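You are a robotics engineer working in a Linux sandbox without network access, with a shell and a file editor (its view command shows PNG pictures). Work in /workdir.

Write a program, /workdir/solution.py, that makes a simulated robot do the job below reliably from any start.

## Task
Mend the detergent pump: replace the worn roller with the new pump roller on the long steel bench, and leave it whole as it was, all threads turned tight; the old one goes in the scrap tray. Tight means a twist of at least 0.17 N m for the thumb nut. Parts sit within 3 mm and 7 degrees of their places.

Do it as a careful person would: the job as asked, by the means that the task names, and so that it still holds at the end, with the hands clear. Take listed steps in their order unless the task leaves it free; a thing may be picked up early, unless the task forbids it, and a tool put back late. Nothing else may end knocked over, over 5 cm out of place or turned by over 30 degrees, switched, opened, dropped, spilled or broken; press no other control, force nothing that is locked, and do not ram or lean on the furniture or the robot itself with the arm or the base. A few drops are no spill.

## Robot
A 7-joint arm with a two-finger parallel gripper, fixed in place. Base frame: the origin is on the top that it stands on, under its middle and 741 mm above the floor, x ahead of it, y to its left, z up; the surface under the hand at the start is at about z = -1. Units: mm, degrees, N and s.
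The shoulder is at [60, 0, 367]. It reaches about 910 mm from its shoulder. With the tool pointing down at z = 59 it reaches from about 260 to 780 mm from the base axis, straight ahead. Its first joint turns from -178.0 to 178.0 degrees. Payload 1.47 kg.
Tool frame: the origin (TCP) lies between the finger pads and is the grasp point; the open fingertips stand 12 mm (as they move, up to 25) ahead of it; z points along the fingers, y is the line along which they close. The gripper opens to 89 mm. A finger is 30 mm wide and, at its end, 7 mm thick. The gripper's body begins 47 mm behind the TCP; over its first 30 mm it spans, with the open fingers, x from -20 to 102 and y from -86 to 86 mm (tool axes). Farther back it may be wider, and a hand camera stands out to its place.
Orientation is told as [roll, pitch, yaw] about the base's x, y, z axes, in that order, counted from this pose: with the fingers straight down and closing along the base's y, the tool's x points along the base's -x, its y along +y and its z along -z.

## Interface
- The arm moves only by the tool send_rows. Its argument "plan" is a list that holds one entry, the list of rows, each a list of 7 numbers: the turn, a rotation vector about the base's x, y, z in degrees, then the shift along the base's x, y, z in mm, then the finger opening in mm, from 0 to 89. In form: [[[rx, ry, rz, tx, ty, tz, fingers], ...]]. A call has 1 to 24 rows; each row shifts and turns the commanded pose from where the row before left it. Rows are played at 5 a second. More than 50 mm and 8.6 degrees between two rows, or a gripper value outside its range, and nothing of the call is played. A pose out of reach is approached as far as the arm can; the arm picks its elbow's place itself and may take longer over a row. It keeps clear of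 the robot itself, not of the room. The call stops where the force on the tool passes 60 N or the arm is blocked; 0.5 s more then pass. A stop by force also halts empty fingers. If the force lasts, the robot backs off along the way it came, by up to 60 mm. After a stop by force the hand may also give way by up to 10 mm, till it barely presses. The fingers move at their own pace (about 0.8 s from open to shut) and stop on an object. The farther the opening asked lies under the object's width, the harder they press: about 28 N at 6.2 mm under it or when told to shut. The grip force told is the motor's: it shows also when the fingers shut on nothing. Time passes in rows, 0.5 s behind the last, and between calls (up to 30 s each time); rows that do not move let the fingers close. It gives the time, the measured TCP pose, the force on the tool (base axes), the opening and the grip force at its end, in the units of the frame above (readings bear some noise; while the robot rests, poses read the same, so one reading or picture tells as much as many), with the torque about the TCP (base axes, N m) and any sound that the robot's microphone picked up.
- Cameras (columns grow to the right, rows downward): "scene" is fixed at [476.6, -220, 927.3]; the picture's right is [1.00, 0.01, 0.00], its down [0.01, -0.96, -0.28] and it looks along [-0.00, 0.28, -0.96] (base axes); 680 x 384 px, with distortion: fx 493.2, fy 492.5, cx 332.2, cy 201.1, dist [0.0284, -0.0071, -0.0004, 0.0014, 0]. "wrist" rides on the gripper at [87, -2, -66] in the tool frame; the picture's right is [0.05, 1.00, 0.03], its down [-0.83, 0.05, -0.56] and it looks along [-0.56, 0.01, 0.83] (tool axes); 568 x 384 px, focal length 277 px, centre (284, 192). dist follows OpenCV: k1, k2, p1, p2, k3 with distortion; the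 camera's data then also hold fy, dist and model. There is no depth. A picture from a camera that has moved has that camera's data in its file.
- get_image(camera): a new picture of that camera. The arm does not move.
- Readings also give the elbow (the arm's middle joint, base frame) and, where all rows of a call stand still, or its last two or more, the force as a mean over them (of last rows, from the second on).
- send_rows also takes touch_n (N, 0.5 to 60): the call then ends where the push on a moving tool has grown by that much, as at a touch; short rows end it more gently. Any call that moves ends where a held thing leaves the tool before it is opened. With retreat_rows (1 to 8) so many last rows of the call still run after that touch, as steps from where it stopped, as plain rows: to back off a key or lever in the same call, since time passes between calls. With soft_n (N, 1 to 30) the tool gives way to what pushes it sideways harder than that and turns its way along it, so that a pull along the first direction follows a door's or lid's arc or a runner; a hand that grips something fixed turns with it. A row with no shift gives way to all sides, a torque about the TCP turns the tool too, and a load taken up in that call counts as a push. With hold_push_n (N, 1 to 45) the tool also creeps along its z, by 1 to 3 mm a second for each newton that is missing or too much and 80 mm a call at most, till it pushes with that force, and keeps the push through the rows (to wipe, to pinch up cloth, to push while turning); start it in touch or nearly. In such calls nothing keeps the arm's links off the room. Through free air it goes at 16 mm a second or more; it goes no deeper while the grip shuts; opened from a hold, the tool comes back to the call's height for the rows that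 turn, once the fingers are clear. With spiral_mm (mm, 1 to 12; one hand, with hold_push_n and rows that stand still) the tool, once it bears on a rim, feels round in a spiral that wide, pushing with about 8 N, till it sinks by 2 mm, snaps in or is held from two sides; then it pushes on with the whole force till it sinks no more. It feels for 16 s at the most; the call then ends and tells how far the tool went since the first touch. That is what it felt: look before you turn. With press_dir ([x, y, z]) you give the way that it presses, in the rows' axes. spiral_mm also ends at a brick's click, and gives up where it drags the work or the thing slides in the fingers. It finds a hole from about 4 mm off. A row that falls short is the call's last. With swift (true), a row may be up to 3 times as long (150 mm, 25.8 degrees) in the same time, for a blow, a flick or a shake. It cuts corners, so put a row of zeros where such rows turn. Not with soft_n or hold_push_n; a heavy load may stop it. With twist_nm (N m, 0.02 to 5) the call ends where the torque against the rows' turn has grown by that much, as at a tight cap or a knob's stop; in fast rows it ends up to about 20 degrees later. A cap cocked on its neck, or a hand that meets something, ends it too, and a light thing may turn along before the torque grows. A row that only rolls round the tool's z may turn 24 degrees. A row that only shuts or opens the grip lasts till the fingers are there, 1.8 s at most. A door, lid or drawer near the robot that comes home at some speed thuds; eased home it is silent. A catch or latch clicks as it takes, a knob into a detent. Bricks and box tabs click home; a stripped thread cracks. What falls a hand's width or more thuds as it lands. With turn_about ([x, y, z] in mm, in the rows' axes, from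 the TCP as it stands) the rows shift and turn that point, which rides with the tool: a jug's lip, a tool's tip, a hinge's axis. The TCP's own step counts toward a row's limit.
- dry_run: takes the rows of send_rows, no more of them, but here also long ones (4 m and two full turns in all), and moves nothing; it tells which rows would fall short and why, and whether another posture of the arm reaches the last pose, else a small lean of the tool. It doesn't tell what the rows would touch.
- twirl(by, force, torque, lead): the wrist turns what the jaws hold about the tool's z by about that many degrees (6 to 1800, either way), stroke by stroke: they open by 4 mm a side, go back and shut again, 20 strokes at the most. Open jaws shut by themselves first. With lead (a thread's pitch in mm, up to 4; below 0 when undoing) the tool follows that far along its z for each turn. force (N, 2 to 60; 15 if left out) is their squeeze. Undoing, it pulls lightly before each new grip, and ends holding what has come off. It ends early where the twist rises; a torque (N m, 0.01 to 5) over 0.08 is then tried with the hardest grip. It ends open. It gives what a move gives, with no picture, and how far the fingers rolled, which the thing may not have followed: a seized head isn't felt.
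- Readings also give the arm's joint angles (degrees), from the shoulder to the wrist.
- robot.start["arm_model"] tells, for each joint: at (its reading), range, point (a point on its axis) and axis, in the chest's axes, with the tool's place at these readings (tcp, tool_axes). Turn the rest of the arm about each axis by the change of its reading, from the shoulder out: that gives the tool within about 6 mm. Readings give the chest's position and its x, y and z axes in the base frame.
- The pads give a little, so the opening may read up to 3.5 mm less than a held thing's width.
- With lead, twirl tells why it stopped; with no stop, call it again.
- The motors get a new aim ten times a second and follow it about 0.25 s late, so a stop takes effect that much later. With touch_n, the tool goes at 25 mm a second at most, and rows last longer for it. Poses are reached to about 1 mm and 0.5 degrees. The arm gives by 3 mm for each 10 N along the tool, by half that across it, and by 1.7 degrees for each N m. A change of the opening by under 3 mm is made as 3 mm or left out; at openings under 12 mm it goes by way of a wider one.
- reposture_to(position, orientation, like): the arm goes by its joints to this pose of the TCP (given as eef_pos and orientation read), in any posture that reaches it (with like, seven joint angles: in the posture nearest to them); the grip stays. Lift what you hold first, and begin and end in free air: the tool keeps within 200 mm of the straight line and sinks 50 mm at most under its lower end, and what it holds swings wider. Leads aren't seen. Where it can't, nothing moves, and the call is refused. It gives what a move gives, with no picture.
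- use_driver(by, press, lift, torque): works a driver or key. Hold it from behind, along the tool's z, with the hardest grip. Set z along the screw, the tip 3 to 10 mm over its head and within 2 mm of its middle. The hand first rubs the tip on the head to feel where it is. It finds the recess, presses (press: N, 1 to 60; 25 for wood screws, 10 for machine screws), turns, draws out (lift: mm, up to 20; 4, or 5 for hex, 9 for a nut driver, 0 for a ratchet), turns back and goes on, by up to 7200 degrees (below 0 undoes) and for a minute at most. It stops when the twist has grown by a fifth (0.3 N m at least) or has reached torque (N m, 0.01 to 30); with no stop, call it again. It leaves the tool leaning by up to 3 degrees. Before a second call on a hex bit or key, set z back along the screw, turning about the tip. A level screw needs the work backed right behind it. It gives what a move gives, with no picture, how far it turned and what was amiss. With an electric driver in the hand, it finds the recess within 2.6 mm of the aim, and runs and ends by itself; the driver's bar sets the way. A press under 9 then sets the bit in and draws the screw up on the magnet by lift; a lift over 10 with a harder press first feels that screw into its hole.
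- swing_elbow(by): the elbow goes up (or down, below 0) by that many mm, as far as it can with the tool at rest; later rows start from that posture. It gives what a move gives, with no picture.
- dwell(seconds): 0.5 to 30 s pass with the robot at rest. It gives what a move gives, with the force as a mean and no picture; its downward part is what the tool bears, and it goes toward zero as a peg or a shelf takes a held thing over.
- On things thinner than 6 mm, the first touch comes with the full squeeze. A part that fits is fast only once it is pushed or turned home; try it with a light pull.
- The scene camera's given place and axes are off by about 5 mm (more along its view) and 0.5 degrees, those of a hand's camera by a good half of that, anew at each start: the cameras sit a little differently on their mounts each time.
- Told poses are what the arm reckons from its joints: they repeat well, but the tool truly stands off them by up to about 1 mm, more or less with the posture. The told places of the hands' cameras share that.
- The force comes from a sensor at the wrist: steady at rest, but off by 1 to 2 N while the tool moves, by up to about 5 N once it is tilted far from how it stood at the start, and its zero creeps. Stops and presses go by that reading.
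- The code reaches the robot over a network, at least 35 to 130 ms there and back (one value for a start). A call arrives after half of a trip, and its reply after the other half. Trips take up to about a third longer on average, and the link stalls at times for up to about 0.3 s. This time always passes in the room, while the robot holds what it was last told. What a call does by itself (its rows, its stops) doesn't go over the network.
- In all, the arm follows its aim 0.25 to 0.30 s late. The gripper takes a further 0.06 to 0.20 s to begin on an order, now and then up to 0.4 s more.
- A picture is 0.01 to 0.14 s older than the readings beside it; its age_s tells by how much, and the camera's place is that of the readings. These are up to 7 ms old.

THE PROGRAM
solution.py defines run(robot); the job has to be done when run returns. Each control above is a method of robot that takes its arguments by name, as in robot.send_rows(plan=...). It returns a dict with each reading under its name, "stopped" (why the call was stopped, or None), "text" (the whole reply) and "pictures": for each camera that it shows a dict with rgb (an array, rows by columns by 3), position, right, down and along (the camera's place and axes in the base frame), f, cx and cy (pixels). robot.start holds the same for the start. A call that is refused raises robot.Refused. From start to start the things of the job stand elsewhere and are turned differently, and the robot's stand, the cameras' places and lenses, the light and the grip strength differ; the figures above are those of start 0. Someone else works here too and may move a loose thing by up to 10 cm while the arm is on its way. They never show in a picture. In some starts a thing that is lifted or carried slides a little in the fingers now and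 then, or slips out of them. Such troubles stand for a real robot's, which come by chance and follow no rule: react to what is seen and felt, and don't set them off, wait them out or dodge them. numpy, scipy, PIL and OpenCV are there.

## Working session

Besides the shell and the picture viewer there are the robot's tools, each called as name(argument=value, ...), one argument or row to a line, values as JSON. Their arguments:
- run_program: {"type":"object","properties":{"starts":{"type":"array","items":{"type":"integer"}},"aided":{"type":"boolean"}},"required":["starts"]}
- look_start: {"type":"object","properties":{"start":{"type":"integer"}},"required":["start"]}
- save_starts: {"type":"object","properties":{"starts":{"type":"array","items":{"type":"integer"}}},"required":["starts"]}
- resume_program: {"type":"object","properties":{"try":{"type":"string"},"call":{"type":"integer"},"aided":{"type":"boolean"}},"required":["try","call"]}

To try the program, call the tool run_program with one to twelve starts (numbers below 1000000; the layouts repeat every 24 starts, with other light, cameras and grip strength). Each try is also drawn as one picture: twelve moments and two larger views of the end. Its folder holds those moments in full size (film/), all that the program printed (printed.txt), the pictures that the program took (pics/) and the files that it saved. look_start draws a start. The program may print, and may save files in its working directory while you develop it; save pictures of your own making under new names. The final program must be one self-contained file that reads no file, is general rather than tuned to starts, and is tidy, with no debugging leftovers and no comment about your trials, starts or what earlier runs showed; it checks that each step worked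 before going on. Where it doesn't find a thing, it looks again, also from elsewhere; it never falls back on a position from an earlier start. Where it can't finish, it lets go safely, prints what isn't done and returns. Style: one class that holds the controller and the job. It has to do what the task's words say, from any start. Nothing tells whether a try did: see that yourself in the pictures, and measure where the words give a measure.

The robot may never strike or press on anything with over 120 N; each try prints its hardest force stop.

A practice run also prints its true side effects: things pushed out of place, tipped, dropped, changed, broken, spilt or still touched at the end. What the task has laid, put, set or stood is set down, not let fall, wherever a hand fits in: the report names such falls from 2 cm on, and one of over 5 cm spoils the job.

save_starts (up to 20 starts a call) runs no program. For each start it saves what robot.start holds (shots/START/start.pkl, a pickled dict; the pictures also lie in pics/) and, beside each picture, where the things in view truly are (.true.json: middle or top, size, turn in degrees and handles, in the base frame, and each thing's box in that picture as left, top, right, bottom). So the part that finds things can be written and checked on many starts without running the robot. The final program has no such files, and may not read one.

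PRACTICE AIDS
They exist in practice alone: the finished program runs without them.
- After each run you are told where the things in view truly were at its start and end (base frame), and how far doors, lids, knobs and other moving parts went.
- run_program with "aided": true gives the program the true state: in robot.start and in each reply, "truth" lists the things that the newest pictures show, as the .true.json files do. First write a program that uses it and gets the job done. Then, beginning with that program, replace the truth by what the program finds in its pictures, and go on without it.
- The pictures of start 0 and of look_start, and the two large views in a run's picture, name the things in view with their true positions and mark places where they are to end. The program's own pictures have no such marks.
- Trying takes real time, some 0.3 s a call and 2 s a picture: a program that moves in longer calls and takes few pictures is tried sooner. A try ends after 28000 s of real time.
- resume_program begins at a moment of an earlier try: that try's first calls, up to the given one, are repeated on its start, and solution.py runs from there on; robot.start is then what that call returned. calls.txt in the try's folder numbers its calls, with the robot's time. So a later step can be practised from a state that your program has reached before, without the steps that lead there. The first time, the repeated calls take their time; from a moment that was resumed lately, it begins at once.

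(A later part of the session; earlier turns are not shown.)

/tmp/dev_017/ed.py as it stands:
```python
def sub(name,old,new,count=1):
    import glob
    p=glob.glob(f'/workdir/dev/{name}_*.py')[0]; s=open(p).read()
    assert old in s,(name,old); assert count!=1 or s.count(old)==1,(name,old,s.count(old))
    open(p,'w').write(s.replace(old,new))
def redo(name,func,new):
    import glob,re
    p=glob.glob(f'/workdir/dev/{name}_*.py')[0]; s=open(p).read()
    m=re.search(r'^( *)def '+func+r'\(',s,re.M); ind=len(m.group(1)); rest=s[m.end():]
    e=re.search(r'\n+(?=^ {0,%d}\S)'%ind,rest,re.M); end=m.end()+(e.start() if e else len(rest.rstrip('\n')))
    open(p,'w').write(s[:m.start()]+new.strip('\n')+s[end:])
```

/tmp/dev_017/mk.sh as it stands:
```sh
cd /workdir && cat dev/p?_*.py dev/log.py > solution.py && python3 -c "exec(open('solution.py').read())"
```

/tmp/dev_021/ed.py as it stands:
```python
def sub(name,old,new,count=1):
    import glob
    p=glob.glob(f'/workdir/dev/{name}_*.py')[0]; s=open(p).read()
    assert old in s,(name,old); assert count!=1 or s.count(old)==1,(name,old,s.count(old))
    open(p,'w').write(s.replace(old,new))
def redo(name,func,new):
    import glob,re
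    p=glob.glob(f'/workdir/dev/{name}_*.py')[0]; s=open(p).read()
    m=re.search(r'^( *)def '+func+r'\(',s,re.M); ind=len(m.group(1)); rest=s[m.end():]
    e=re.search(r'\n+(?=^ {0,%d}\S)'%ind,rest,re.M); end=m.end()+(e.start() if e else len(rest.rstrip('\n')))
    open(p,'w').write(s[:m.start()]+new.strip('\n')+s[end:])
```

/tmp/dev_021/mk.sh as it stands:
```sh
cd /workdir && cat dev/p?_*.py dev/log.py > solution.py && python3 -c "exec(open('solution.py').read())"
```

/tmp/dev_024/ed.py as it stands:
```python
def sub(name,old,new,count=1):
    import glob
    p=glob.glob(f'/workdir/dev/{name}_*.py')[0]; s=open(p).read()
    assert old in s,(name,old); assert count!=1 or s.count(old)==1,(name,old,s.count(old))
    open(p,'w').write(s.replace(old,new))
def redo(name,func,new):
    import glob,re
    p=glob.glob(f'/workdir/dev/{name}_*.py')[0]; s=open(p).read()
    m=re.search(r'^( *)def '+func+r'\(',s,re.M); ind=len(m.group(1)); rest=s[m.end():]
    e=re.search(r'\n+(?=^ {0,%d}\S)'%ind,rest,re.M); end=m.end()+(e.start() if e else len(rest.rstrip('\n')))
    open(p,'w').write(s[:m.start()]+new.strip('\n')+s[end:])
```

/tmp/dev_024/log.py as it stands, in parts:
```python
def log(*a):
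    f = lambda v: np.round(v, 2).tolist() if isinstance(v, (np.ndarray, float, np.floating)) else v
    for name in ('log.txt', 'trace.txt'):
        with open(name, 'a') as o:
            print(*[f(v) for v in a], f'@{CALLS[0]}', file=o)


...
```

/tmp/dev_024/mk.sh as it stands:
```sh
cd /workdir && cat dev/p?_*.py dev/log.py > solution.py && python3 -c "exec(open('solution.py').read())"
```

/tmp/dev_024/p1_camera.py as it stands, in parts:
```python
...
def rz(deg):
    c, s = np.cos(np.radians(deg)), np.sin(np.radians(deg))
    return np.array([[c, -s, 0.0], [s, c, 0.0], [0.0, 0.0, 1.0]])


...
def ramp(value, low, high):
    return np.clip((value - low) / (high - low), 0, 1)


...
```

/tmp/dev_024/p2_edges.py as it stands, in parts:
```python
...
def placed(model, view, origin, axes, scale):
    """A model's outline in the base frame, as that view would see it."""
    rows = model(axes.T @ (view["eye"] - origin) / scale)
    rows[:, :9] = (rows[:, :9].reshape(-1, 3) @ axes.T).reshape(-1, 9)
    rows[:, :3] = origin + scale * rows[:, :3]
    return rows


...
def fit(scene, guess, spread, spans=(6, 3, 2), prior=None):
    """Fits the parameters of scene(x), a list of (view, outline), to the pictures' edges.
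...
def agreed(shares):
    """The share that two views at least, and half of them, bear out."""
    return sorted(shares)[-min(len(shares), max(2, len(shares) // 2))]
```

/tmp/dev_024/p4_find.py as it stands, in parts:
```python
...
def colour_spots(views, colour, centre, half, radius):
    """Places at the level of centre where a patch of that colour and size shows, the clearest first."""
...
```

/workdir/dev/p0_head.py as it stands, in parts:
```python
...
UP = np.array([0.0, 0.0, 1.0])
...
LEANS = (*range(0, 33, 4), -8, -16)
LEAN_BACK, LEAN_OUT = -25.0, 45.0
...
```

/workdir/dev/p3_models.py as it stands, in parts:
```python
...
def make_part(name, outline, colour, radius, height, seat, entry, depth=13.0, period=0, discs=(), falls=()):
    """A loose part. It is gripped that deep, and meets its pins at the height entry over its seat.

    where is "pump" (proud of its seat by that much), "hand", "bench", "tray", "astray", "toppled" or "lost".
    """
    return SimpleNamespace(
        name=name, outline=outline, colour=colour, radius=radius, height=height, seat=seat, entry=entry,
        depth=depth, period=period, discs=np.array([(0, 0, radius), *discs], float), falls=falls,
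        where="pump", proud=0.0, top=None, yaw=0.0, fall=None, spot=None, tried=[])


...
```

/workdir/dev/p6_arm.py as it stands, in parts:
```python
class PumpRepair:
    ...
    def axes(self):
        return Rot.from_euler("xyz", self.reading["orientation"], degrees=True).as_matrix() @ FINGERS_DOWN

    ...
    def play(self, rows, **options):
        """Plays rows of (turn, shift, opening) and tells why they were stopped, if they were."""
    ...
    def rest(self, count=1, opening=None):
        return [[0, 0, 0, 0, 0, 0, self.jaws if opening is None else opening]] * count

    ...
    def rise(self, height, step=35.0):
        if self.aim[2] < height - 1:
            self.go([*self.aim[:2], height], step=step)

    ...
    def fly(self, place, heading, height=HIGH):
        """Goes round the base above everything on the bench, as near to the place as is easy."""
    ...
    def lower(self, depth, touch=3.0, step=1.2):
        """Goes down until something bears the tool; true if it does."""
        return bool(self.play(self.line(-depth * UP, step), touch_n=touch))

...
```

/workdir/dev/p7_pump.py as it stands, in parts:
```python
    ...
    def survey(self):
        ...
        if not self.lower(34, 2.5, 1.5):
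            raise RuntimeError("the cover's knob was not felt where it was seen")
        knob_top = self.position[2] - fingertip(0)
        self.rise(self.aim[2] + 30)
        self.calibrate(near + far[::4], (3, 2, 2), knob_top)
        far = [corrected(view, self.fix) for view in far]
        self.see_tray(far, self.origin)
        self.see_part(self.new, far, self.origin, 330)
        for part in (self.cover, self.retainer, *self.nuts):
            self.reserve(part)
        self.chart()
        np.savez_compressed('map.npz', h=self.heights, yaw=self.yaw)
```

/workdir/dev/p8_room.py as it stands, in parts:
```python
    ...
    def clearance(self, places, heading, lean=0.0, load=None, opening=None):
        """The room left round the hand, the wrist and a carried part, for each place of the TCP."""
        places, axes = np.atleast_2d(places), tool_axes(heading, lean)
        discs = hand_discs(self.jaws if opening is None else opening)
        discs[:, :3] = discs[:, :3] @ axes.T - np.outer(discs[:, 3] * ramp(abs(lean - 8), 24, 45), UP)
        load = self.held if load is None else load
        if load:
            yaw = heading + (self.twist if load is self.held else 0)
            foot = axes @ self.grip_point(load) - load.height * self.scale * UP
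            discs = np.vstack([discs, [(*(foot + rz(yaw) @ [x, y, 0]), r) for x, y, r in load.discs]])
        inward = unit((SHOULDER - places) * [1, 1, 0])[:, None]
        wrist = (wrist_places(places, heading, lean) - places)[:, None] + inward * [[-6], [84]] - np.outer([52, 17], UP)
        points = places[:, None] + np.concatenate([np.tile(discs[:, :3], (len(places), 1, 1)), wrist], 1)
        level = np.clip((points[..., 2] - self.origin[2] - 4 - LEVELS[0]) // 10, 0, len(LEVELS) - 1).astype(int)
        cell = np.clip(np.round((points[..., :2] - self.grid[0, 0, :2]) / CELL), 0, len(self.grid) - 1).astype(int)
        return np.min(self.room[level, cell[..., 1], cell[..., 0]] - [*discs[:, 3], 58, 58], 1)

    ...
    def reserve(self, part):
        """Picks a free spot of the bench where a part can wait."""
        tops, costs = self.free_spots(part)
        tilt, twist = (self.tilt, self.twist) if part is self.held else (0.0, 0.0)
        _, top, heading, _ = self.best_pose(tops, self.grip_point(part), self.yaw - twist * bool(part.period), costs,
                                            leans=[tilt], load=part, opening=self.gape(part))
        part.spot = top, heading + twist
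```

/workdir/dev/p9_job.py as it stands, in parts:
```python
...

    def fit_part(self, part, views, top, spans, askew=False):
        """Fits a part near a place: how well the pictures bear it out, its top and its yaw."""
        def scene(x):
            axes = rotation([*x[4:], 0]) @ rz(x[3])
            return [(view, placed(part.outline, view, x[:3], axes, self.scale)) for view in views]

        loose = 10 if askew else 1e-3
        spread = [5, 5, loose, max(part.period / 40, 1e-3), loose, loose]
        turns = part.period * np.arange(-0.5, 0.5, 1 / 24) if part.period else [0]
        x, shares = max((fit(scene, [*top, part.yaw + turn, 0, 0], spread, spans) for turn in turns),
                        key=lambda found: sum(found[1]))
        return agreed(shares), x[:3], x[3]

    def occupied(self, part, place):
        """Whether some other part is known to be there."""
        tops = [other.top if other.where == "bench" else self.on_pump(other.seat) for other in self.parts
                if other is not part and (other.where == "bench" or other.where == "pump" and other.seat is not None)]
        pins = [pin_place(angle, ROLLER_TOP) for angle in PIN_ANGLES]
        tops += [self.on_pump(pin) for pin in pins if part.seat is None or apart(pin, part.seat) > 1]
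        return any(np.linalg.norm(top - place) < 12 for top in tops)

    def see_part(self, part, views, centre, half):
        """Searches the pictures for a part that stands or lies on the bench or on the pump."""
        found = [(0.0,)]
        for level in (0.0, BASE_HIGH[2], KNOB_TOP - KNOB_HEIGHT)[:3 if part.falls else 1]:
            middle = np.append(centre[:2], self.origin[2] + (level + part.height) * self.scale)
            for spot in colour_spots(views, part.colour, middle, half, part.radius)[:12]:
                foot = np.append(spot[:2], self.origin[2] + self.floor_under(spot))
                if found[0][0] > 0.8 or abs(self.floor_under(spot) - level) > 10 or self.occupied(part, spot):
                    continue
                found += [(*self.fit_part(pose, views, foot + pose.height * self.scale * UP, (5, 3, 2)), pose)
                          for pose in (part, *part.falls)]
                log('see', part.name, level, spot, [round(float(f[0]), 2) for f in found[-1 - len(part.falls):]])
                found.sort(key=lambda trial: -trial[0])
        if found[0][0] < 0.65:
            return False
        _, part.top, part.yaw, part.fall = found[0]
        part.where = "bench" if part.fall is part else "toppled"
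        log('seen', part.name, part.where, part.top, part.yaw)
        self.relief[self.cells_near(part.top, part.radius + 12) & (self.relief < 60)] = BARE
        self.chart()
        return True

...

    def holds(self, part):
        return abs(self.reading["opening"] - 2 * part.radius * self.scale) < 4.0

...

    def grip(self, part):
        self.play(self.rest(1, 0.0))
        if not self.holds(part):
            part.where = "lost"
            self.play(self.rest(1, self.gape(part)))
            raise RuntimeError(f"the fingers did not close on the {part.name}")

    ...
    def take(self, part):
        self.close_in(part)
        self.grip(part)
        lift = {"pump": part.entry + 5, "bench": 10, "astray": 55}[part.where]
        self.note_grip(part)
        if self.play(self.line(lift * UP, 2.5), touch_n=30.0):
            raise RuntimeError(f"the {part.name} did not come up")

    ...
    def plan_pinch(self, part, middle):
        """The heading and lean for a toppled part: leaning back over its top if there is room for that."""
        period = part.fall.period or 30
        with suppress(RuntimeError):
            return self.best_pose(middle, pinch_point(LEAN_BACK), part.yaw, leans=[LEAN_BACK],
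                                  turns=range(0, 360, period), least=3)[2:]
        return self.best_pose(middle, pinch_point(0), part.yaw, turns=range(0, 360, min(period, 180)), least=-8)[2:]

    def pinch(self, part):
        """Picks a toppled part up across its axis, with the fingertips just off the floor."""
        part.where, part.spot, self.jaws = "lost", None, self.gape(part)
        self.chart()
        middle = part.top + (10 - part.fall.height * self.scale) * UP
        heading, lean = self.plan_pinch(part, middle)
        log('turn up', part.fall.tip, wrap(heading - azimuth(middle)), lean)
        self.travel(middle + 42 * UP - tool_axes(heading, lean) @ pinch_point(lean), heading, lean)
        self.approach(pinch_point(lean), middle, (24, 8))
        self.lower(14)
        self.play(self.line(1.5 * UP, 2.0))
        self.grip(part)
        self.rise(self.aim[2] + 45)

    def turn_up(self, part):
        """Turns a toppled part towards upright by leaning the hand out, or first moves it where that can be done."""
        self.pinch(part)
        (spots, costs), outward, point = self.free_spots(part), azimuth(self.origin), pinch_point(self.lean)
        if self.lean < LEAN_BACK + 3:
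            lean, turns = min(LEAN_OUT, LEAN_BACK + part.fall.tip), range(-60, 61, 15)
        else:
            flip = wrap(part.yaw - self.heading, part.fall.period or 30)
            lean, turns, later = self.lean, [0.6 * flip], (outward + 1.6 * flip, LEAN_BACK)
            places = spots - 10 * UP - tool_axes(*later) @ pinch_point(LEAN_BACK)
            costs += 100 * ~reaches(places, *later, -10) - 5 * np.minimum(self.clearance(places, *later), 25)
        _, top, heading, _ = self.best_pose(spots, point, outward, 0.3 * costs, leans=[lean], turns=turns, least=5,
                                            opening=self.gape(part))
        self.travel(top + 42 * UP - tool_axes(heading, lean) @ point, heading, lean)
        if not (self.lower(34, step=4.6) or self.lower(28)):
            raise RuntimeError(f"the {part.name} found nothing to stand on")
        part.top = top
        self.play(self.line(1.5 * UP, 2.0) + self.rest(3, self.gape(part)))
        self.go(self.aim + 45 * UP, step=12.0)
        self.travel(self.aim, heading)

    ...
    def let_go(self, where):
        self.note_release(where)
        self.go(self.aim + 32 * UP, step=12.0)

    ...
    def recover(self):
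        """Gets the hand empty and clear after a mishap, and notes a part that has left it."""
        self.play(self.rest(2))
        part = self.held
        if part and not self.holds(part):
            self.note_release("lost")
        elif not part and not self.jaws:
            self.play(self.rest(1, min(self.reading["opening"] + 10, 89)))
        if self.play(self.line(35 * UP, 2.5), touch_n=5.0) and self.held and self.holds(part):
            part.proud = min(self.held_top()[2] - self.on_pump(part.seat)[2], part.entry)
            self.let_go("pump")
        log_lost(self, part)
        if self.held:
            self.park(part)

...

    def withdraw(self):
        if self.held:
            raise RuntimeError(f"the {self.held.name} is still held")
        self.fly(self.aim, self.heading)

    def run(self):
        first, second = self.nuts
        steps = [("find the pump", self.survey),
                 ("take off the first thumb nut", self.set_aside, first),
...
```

View /workdir/runs/025_start36/film.png

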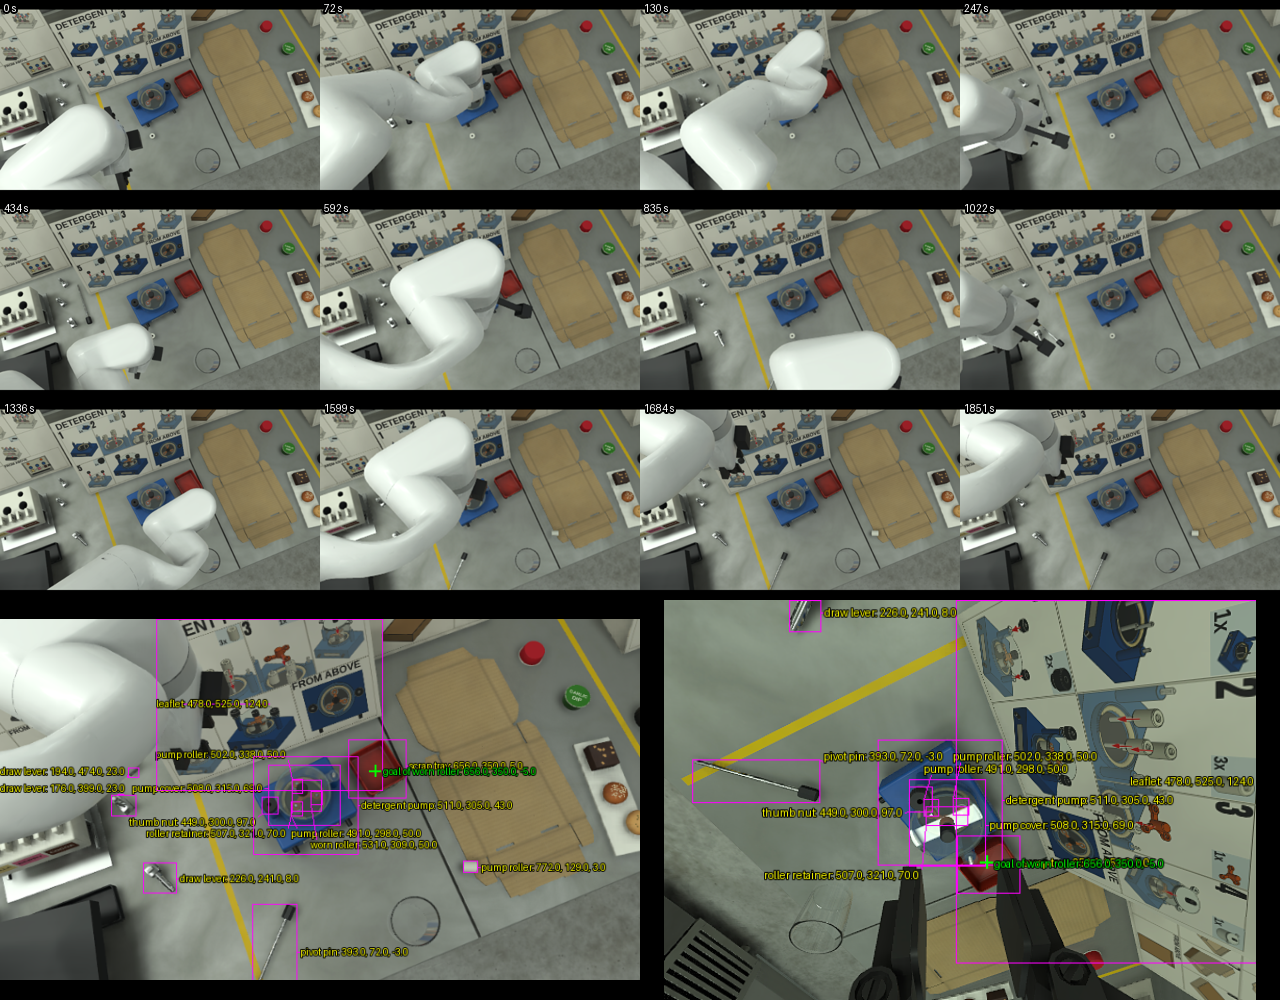

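```bash
cd /workdir && python3 - <<'EOF'
import re,ast
for s in (36,4,9,21):
    best=None; print('==',s)
    for l in open(f'runs/025_start{s}/log.txt'):
        if l.startswith('see '):
            sc=ast.literal_eval(re.findall(r'\[[^\]]*\]',l)[1]); c=l.split('@')[1]
            if best is None or best[1]!=c or max(sc)>max(best[0]): best=(sc,c)
        if l.startswith('seen'): print(best[0],re.sub(r'\.\d+','',l[5:].strip()).replace('thumb ','').replace('new ',''),end=' | ')
        if l.startswith('over') : print('over',re.findall(r'\[[^\]]*\]',l)[0],end=' | ')
        if l.startswith('DROP'): print('\nDROP',end=' ')
    print()
EOF
awk -F@ '$2>=183 && $2<=262' runs/025_start4/log.txt | grep -E "pose room|turn up"; grep -E "^see new" runs/025_start36/log.txt | awk -F@ '$2>708' | grep "\[77" | head -8
```

```text
== 36
[0.96, 0.5] roller bench [478, 189, 15] 0 @60 | over [1.0, 0.32] | 
DROP [0.96, 0.61, 0.82, 0.49] nut bench [449, 124, 11] -111 @134 | over [1.0, 0.31] | 
DROP [0.64, 0.65, 0.74, 0.3] nut toppled [306, 198, 5] -31 @164 | [0.8, 0.59, 0.71, 0.82] nut toppled [289, 209, 11] -0 @186 | [0.45, 0.86, 0.65, 0.44] nut toppled [495, 115, 4] 64 @209 | [0.33, 0.88, 0.59, 0.39] nut toppled [292, 212, 4] 33 @231 | [0.95, 0.61, 0.86, 0.46] nut bench [492, 100, 11] 33 @255 | over [1.0, 0.29] | 
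DROP [0.84, 0.48, 0.56, 0.77] nut bench [482, 132, 11] 156 @285 | over [0.4, 0.62] | [0.61, 0.66, 0.91, 0.36] nut toppled [499, 102, 5] 46 @315 | [0.56, 0.62, 0.85, 0.38] nut toppled [292, 211, 5] 38 @337 | [0.96, 0.58, 0.83, 0.49] nut bench [498, 111, 11] 38 @360 | over [0.0, 0.0] | [1.0, 0.51, 0.71, 0.46] nut bench [512, 196, 11] 38 @371 | over [0.94, 0.31] | 
DROP [0.42, 0.66, 0.53, 0.24] nut toppled [268, 300, 4] -63 @405 | [0.38, 0.59, 0.69, 0.35] nut toppled [267, 306, 5] -151 @427 | [0.38, 0.66, 0.55, 0.26] nut toppled [436, 132, 4] 135 @475 | [0.36, 0.53, 0.65, 0.32] nut toppled [292, 210, 5] -47 @506 | [0.34, 0.66, 0.56, 0.36] nut toppled [292, 212, 4] -136 @537 | over [0.84] | 
DROP [0.29, 0.76] roller toppled [555, 226, 1] -70 @610 | [0.21, 0.7] roller toppled [555, 178, 1] 37 @632 | [0.96, 0.38] roller bench [548, 194, 15] 37 @655 | over [0.74] | 
DROP [0.95, 0.72] roller bench [481, -5, 15] 39 @685 | over [0.75] | 
DROP 
== 4
[0.92, 0.51] roller bench [53, 285, 16] -0 @60 | over [0.99, 0.32] | 
DROP [0.61, 0.68, 0.8, 0.73] nut toppled [133, 328, 7] 139 @136 | [0.87, 0.58, 0.78, 0.79] nut bench [180, 249, 13] 139 @158 | over [0.4, 0.71] | [0.61, 0.65, 0.88, 0.38] nut toppled [339, 422, 7] 129 @189 | [0.51, 0.65, 0.88, 0.23] nut toppled [185, 260, 7] 72 @214 | [0.56, 0.61, 0.86, 0.31] nut toppled [182, 261, 7] 81 @239 | [0.61, 0.64, 0.89, 0.35] nut toppled [180, 252, 7] 81 @261 | [0.93, 0.58, 0.74, 0.48] nut bench [45, 363, 13] 81 @285 | over [0.93, 0.24] | 
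DROP [0.86, 0.55, 0.76, 0.75] nut bench [24, 363, 13] 20 @314 | over [0.36, 0.65] | [0.84, 0.58, 0.74, 0.78] nut bench [181, 252, 13] 0 @342 | over [0.33, 0.6] | [0.48, 0.86, 0.57, 0.21] nut toppled [328, 421, 6] 145 @371 | [0.39, 0.86, 0.62, 0.39] nut toppled [176, 268, 6] 86 @394 | [0.36, 0.88, 0.69, 0.36] nut toppled [189, 250, 6] 84 @416 | [0.4, 0.86, 0.64, 0.36] nut toppled [182, 252, 6] 87 @438 | [0.93, 0.58, 0.79, 0.49] nut bench [341, 426, 13] 87 @462 | over [0.89, 0.3] | 
DROP [0.37, 0.51, 0.71, 0.34] nut toppled [-62, 292, 7] -126 @520 | [0.38, 0.47, 0.66, 0.25] nut toppled [-60, 288, 7] -129 @561 | over [0.74] | 
DROP [0.91, 0.41] roller bench [342, 497, 16] -150 @591 | over [0.7] | 
DROP [0.32, 0.7] roller toppled [234, 448, 3] 81 @633 | [0.28, 0.76] roller toppled [251, 483, 3] 83 @660 | [0.98, 0.44] roller bench [263, 518, 16] 83 @685 | over [0.82] | 
DROP [0.48, 0.67] roller toppled [219, 536, 3] -40 @718 | [0.37, 0.71] roller toppled [264, 524, 3] 77 @743 | [0.95, 0.41] roller bench [271, 520, 16] 77 @770 | over [0.8] | 
DROP [0.93, 0.3] roller bench [274, 536, 16] 185 @800 | 
== 9
[0.91, 0.44] roller bench [60, 716, 23] 0 @61 | over [0.88, 0.3] | 
DROP [0.99, 0.67, 0.86, 0.32] nut bench [23, 504, 19] 0 @141 | over [0.85, 0.3] | 
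DROP [0.33, 0.8, 0.7, 0.35] nut toppled [72, 557, 11] -117 @172 | [0.29, 0.69, 0.58, 0.4] nut toppled [72, 558, 11] -115 @185 | [0.41, 0.66, 0.55, 0.46] nut toppled [72, 557, 11] -115 @199 | [0.38, 0.66, 0.67, 0.32] nut toppled [73, 559, 13] -101 @215 | over [0.82] | 
== 21
[0.95, 0.52] roller bench [136, 291, 21] 0 @60 | over [0.99, 0.3] | 
DROP [0.27, 0.5, 0.69, 0.34] nut toppled [-29, 323, 12] -123 @170 | [0.27, 0.45, 0.65, 0.32] nut toppled [-27, 322, 12] -128 @206 | over [0.01] | [0.9, 0.49] roller bench [223, 242, 21] 0 @219 | over [0.91] | 
DROP [0.38, 0.84] roller toppled [296, 378, 8] -73 @248 | [0.37, 0.67] roller toppled [374, 482, 8] 74 @270 | [0.97, 0.44] roller bench [113, 377, 21] 74 @296 | over [0.9] | 
DROP [0.86, 0.36] roller bench [294, 496, 21] 139 @327 | over [0.6] | 
DROP [0.33, 0.75] roller toppled [472, 511, 8] -8 @363 | [0.27, 0.68] roller toppled [382, 479, 8] 72 @388 | [0.99, 0.46] roller bench [114, 377, 21] 72 @414 | over [0.79] | 
pose room 5.0 [23.13, -240.55, 10.0] 55.85 8 @189
turn up 58.0 72.78 8 @189
pose room 8.08 [-176.67, -135.84, 18.7] 11.44 8.04 @199
pose room 2.0 [-175.84, -138.98, 10.0] -0.76 8 @214
turn up 58.0 8.37 8 @214
pose room 8.08 [-176.67, -135.84, 18.7] 11.44 8.02 @224
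pose room 8.31 [-175.98, -136.34, 10.0] 8.32 0 @239
turn up 58.0 16.93 0 @239
pose room 12.31 [-184.34, -138.11, 18.7] 11.42 -0.02 @247
pose room 6.59 [-184.81, -137.33, 10.0] 8.49 -25.0 @261
turn up 58.0 17.58 -25.0 @261
see new roller 0.0 [770.85, 130.79, 15.0] [0.0, 0.0] @715
see new roller 0.0 [770.85, 130.79, 15.0] [0.0, 0.0] @718
see new roller 0.0 [770.85, 130.79, 15.0] [0.0, 0.0] @718
see new roller 0.0 [770.85, 130.79, 15.0] [0.21, 0.48] @727
see new roller 0.0 [770.85, 127.59, 15.0] [0.25, 0.56] @727
see new roller 0.0 [770.45, 131.78, 15.0] [0.0, 0.58] @740
see new roller 0.0 [770.45, 131.78, 15.0] [0.0, 0.58] @743
see new roller 0.0 [770.45, 130.18, 15.0] [0.26, 0.53] @746
```

```bash
cd /workdir && cat > /tmp/e3.py <<'EOF'
exec(open('/workdir/dev/ed.py').read())
redo('p9','fit_part','''
    def fit_part(self, part, views, top, spans):
        """Fits a part near a place: how well the pictures bear it out, its top and its yaw."""
        def scene(x):
            return [(view, placed(part.outline, view, x[:3], rz(x[3]), self.scale)) for view in views]

        spread = [5, 5, 1e-3, max(part.period / 40, 1e-3)]
        turns = part.period * np.arange(-0.5, 0.5, 1 / 24) if part.period else [0]
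        x, shares = max((fit(scene, [*top, part.yaw + turn], spread, spans) for turn in turns),
                        key=lambda found: sum(found[1]))
        return agreed(shares), x[:3], x[3]
''')
sub('p9','''        """Whether some other part is known to be there."""''','''        """Whether some other thing is known to be there."""''')
sub('p9','''        return any(np.linalg.norm(top - place) < 12 for top in tops)''','''        return any(np.linalg.norm(top - place) < 12 for top in tops + part.lookalikes)''')
sub('p9','''        if found[0][0] < 0.65:
            return False
''','''        if found[0][0] < (0.73 if part.name == "thumb nut" else 0.65):
            return False
''')
sub('p3','fall=None, spot=None, tried=[])','fall=None, spot=None, tried=[], lookalikes=[])')
sub('p3',', "tray", "astray", "toppled"',', "tray", "toppled"')
sub('p9','''        lift = {"pump": part.entry + 5, "bench": 10, "astray": 55}[part.where]''','''        lift = part.entry + 5 if part.where == "pump" else 10''')
sub('p7','''        for part in (self.cover, self.retainer, *self.nuts):
            self.reserve(part)
''','''        for part in (self.cover, self.retainer, *self.nuts):
            self.reserve(part)
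        for part in (self.worn, *self.nuts):
            part.lookalikes = colour_spots(far, part.colour, self.origin + 15 * UP, 420, part.radius)
            log('lookalikes', part.name, [np.round(p[:2]).tolist() for p in part.lookalikes])
''')
sub('p9','turns=range(0, 360, period), least=3)','turns=range(0, 360, period), least=0)')
sub('p9','min(period, 180)), least=-8)','min(period, 90)), least=-8)')
sub('p9','''self.lean, [0.6 * flip], (outward + 1.6 * flip, LEAN_BACK)''','''self.lean, [-0.6 * flip], (outward + 0.4 * flip, LEAN_BACK)''')
sub('p9','''        """Picks a toppled part up across its axis, with the fingertips just off the floor."""''','''        """Picks a toppled part up, with the fingertips just off the floor."""''')
sub('p9','''        self.grip(part)
        self.rise(self.aim[2] + 45)''','''        self.grip(part, 9.0)
        self.rise(self.aim[2] + 45)''')
sub('p9','''    def holds(self, part):
        return abs(self.reading["opening"] - 2 * part.radius * self.scale) < 4.0''','''    def holds(self, part, leeway=4.0):
        return abs(self.reading["opening"] - 2 * part.radius * self.scale) < leeway''')
sub('p9','''    def grip(self, part):
        self.play(self.rest(1, 0.0))
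        if not self.holds(part):''','''    def grip(self, part, leeway=4.0):
        self.play(self.rest(1, 0.0))
        if not self.holds(part, leeway):''')
sub('p9','''        elif not part and not self.jaws:
''','''        elif not part and not self.jaws and self.reading["opening"] > 5:
            self.lower(self.aim[2], step=4.6)
''')
redo('p9','withdraw','''
    def withdraw(self):
        """Takes the hand up and away, after setting down whatever it still holds."""
        if self.held:
            self.lower(self.aim[2], step=4.6)
            self.let_go("lost")
        self.fly(self.aim, self.heading)
''')
sub('p8','''        discs[:, :3] = discs[:, :3] @ axes.T - np.outer(discs[:, 3] * ramp(abs(lean - 8), 24, 45), UP)
''','''        sag = np.interp(lean, (LEAN_BACK, min(LEANS), max(LEANS), LEAN_OUT), (0.4, 0.0, 0.0, 0.6))
        discs[:, :3] = discs[:, :3] @ axes.T - sag * np.outer(discs[:, 3], UP)
''')
EOF
python3 /tmp/e3.py && sh dev/mk.sh && cp -r dev /tmp/dev_026 && echo ok
```

```text
ok
```

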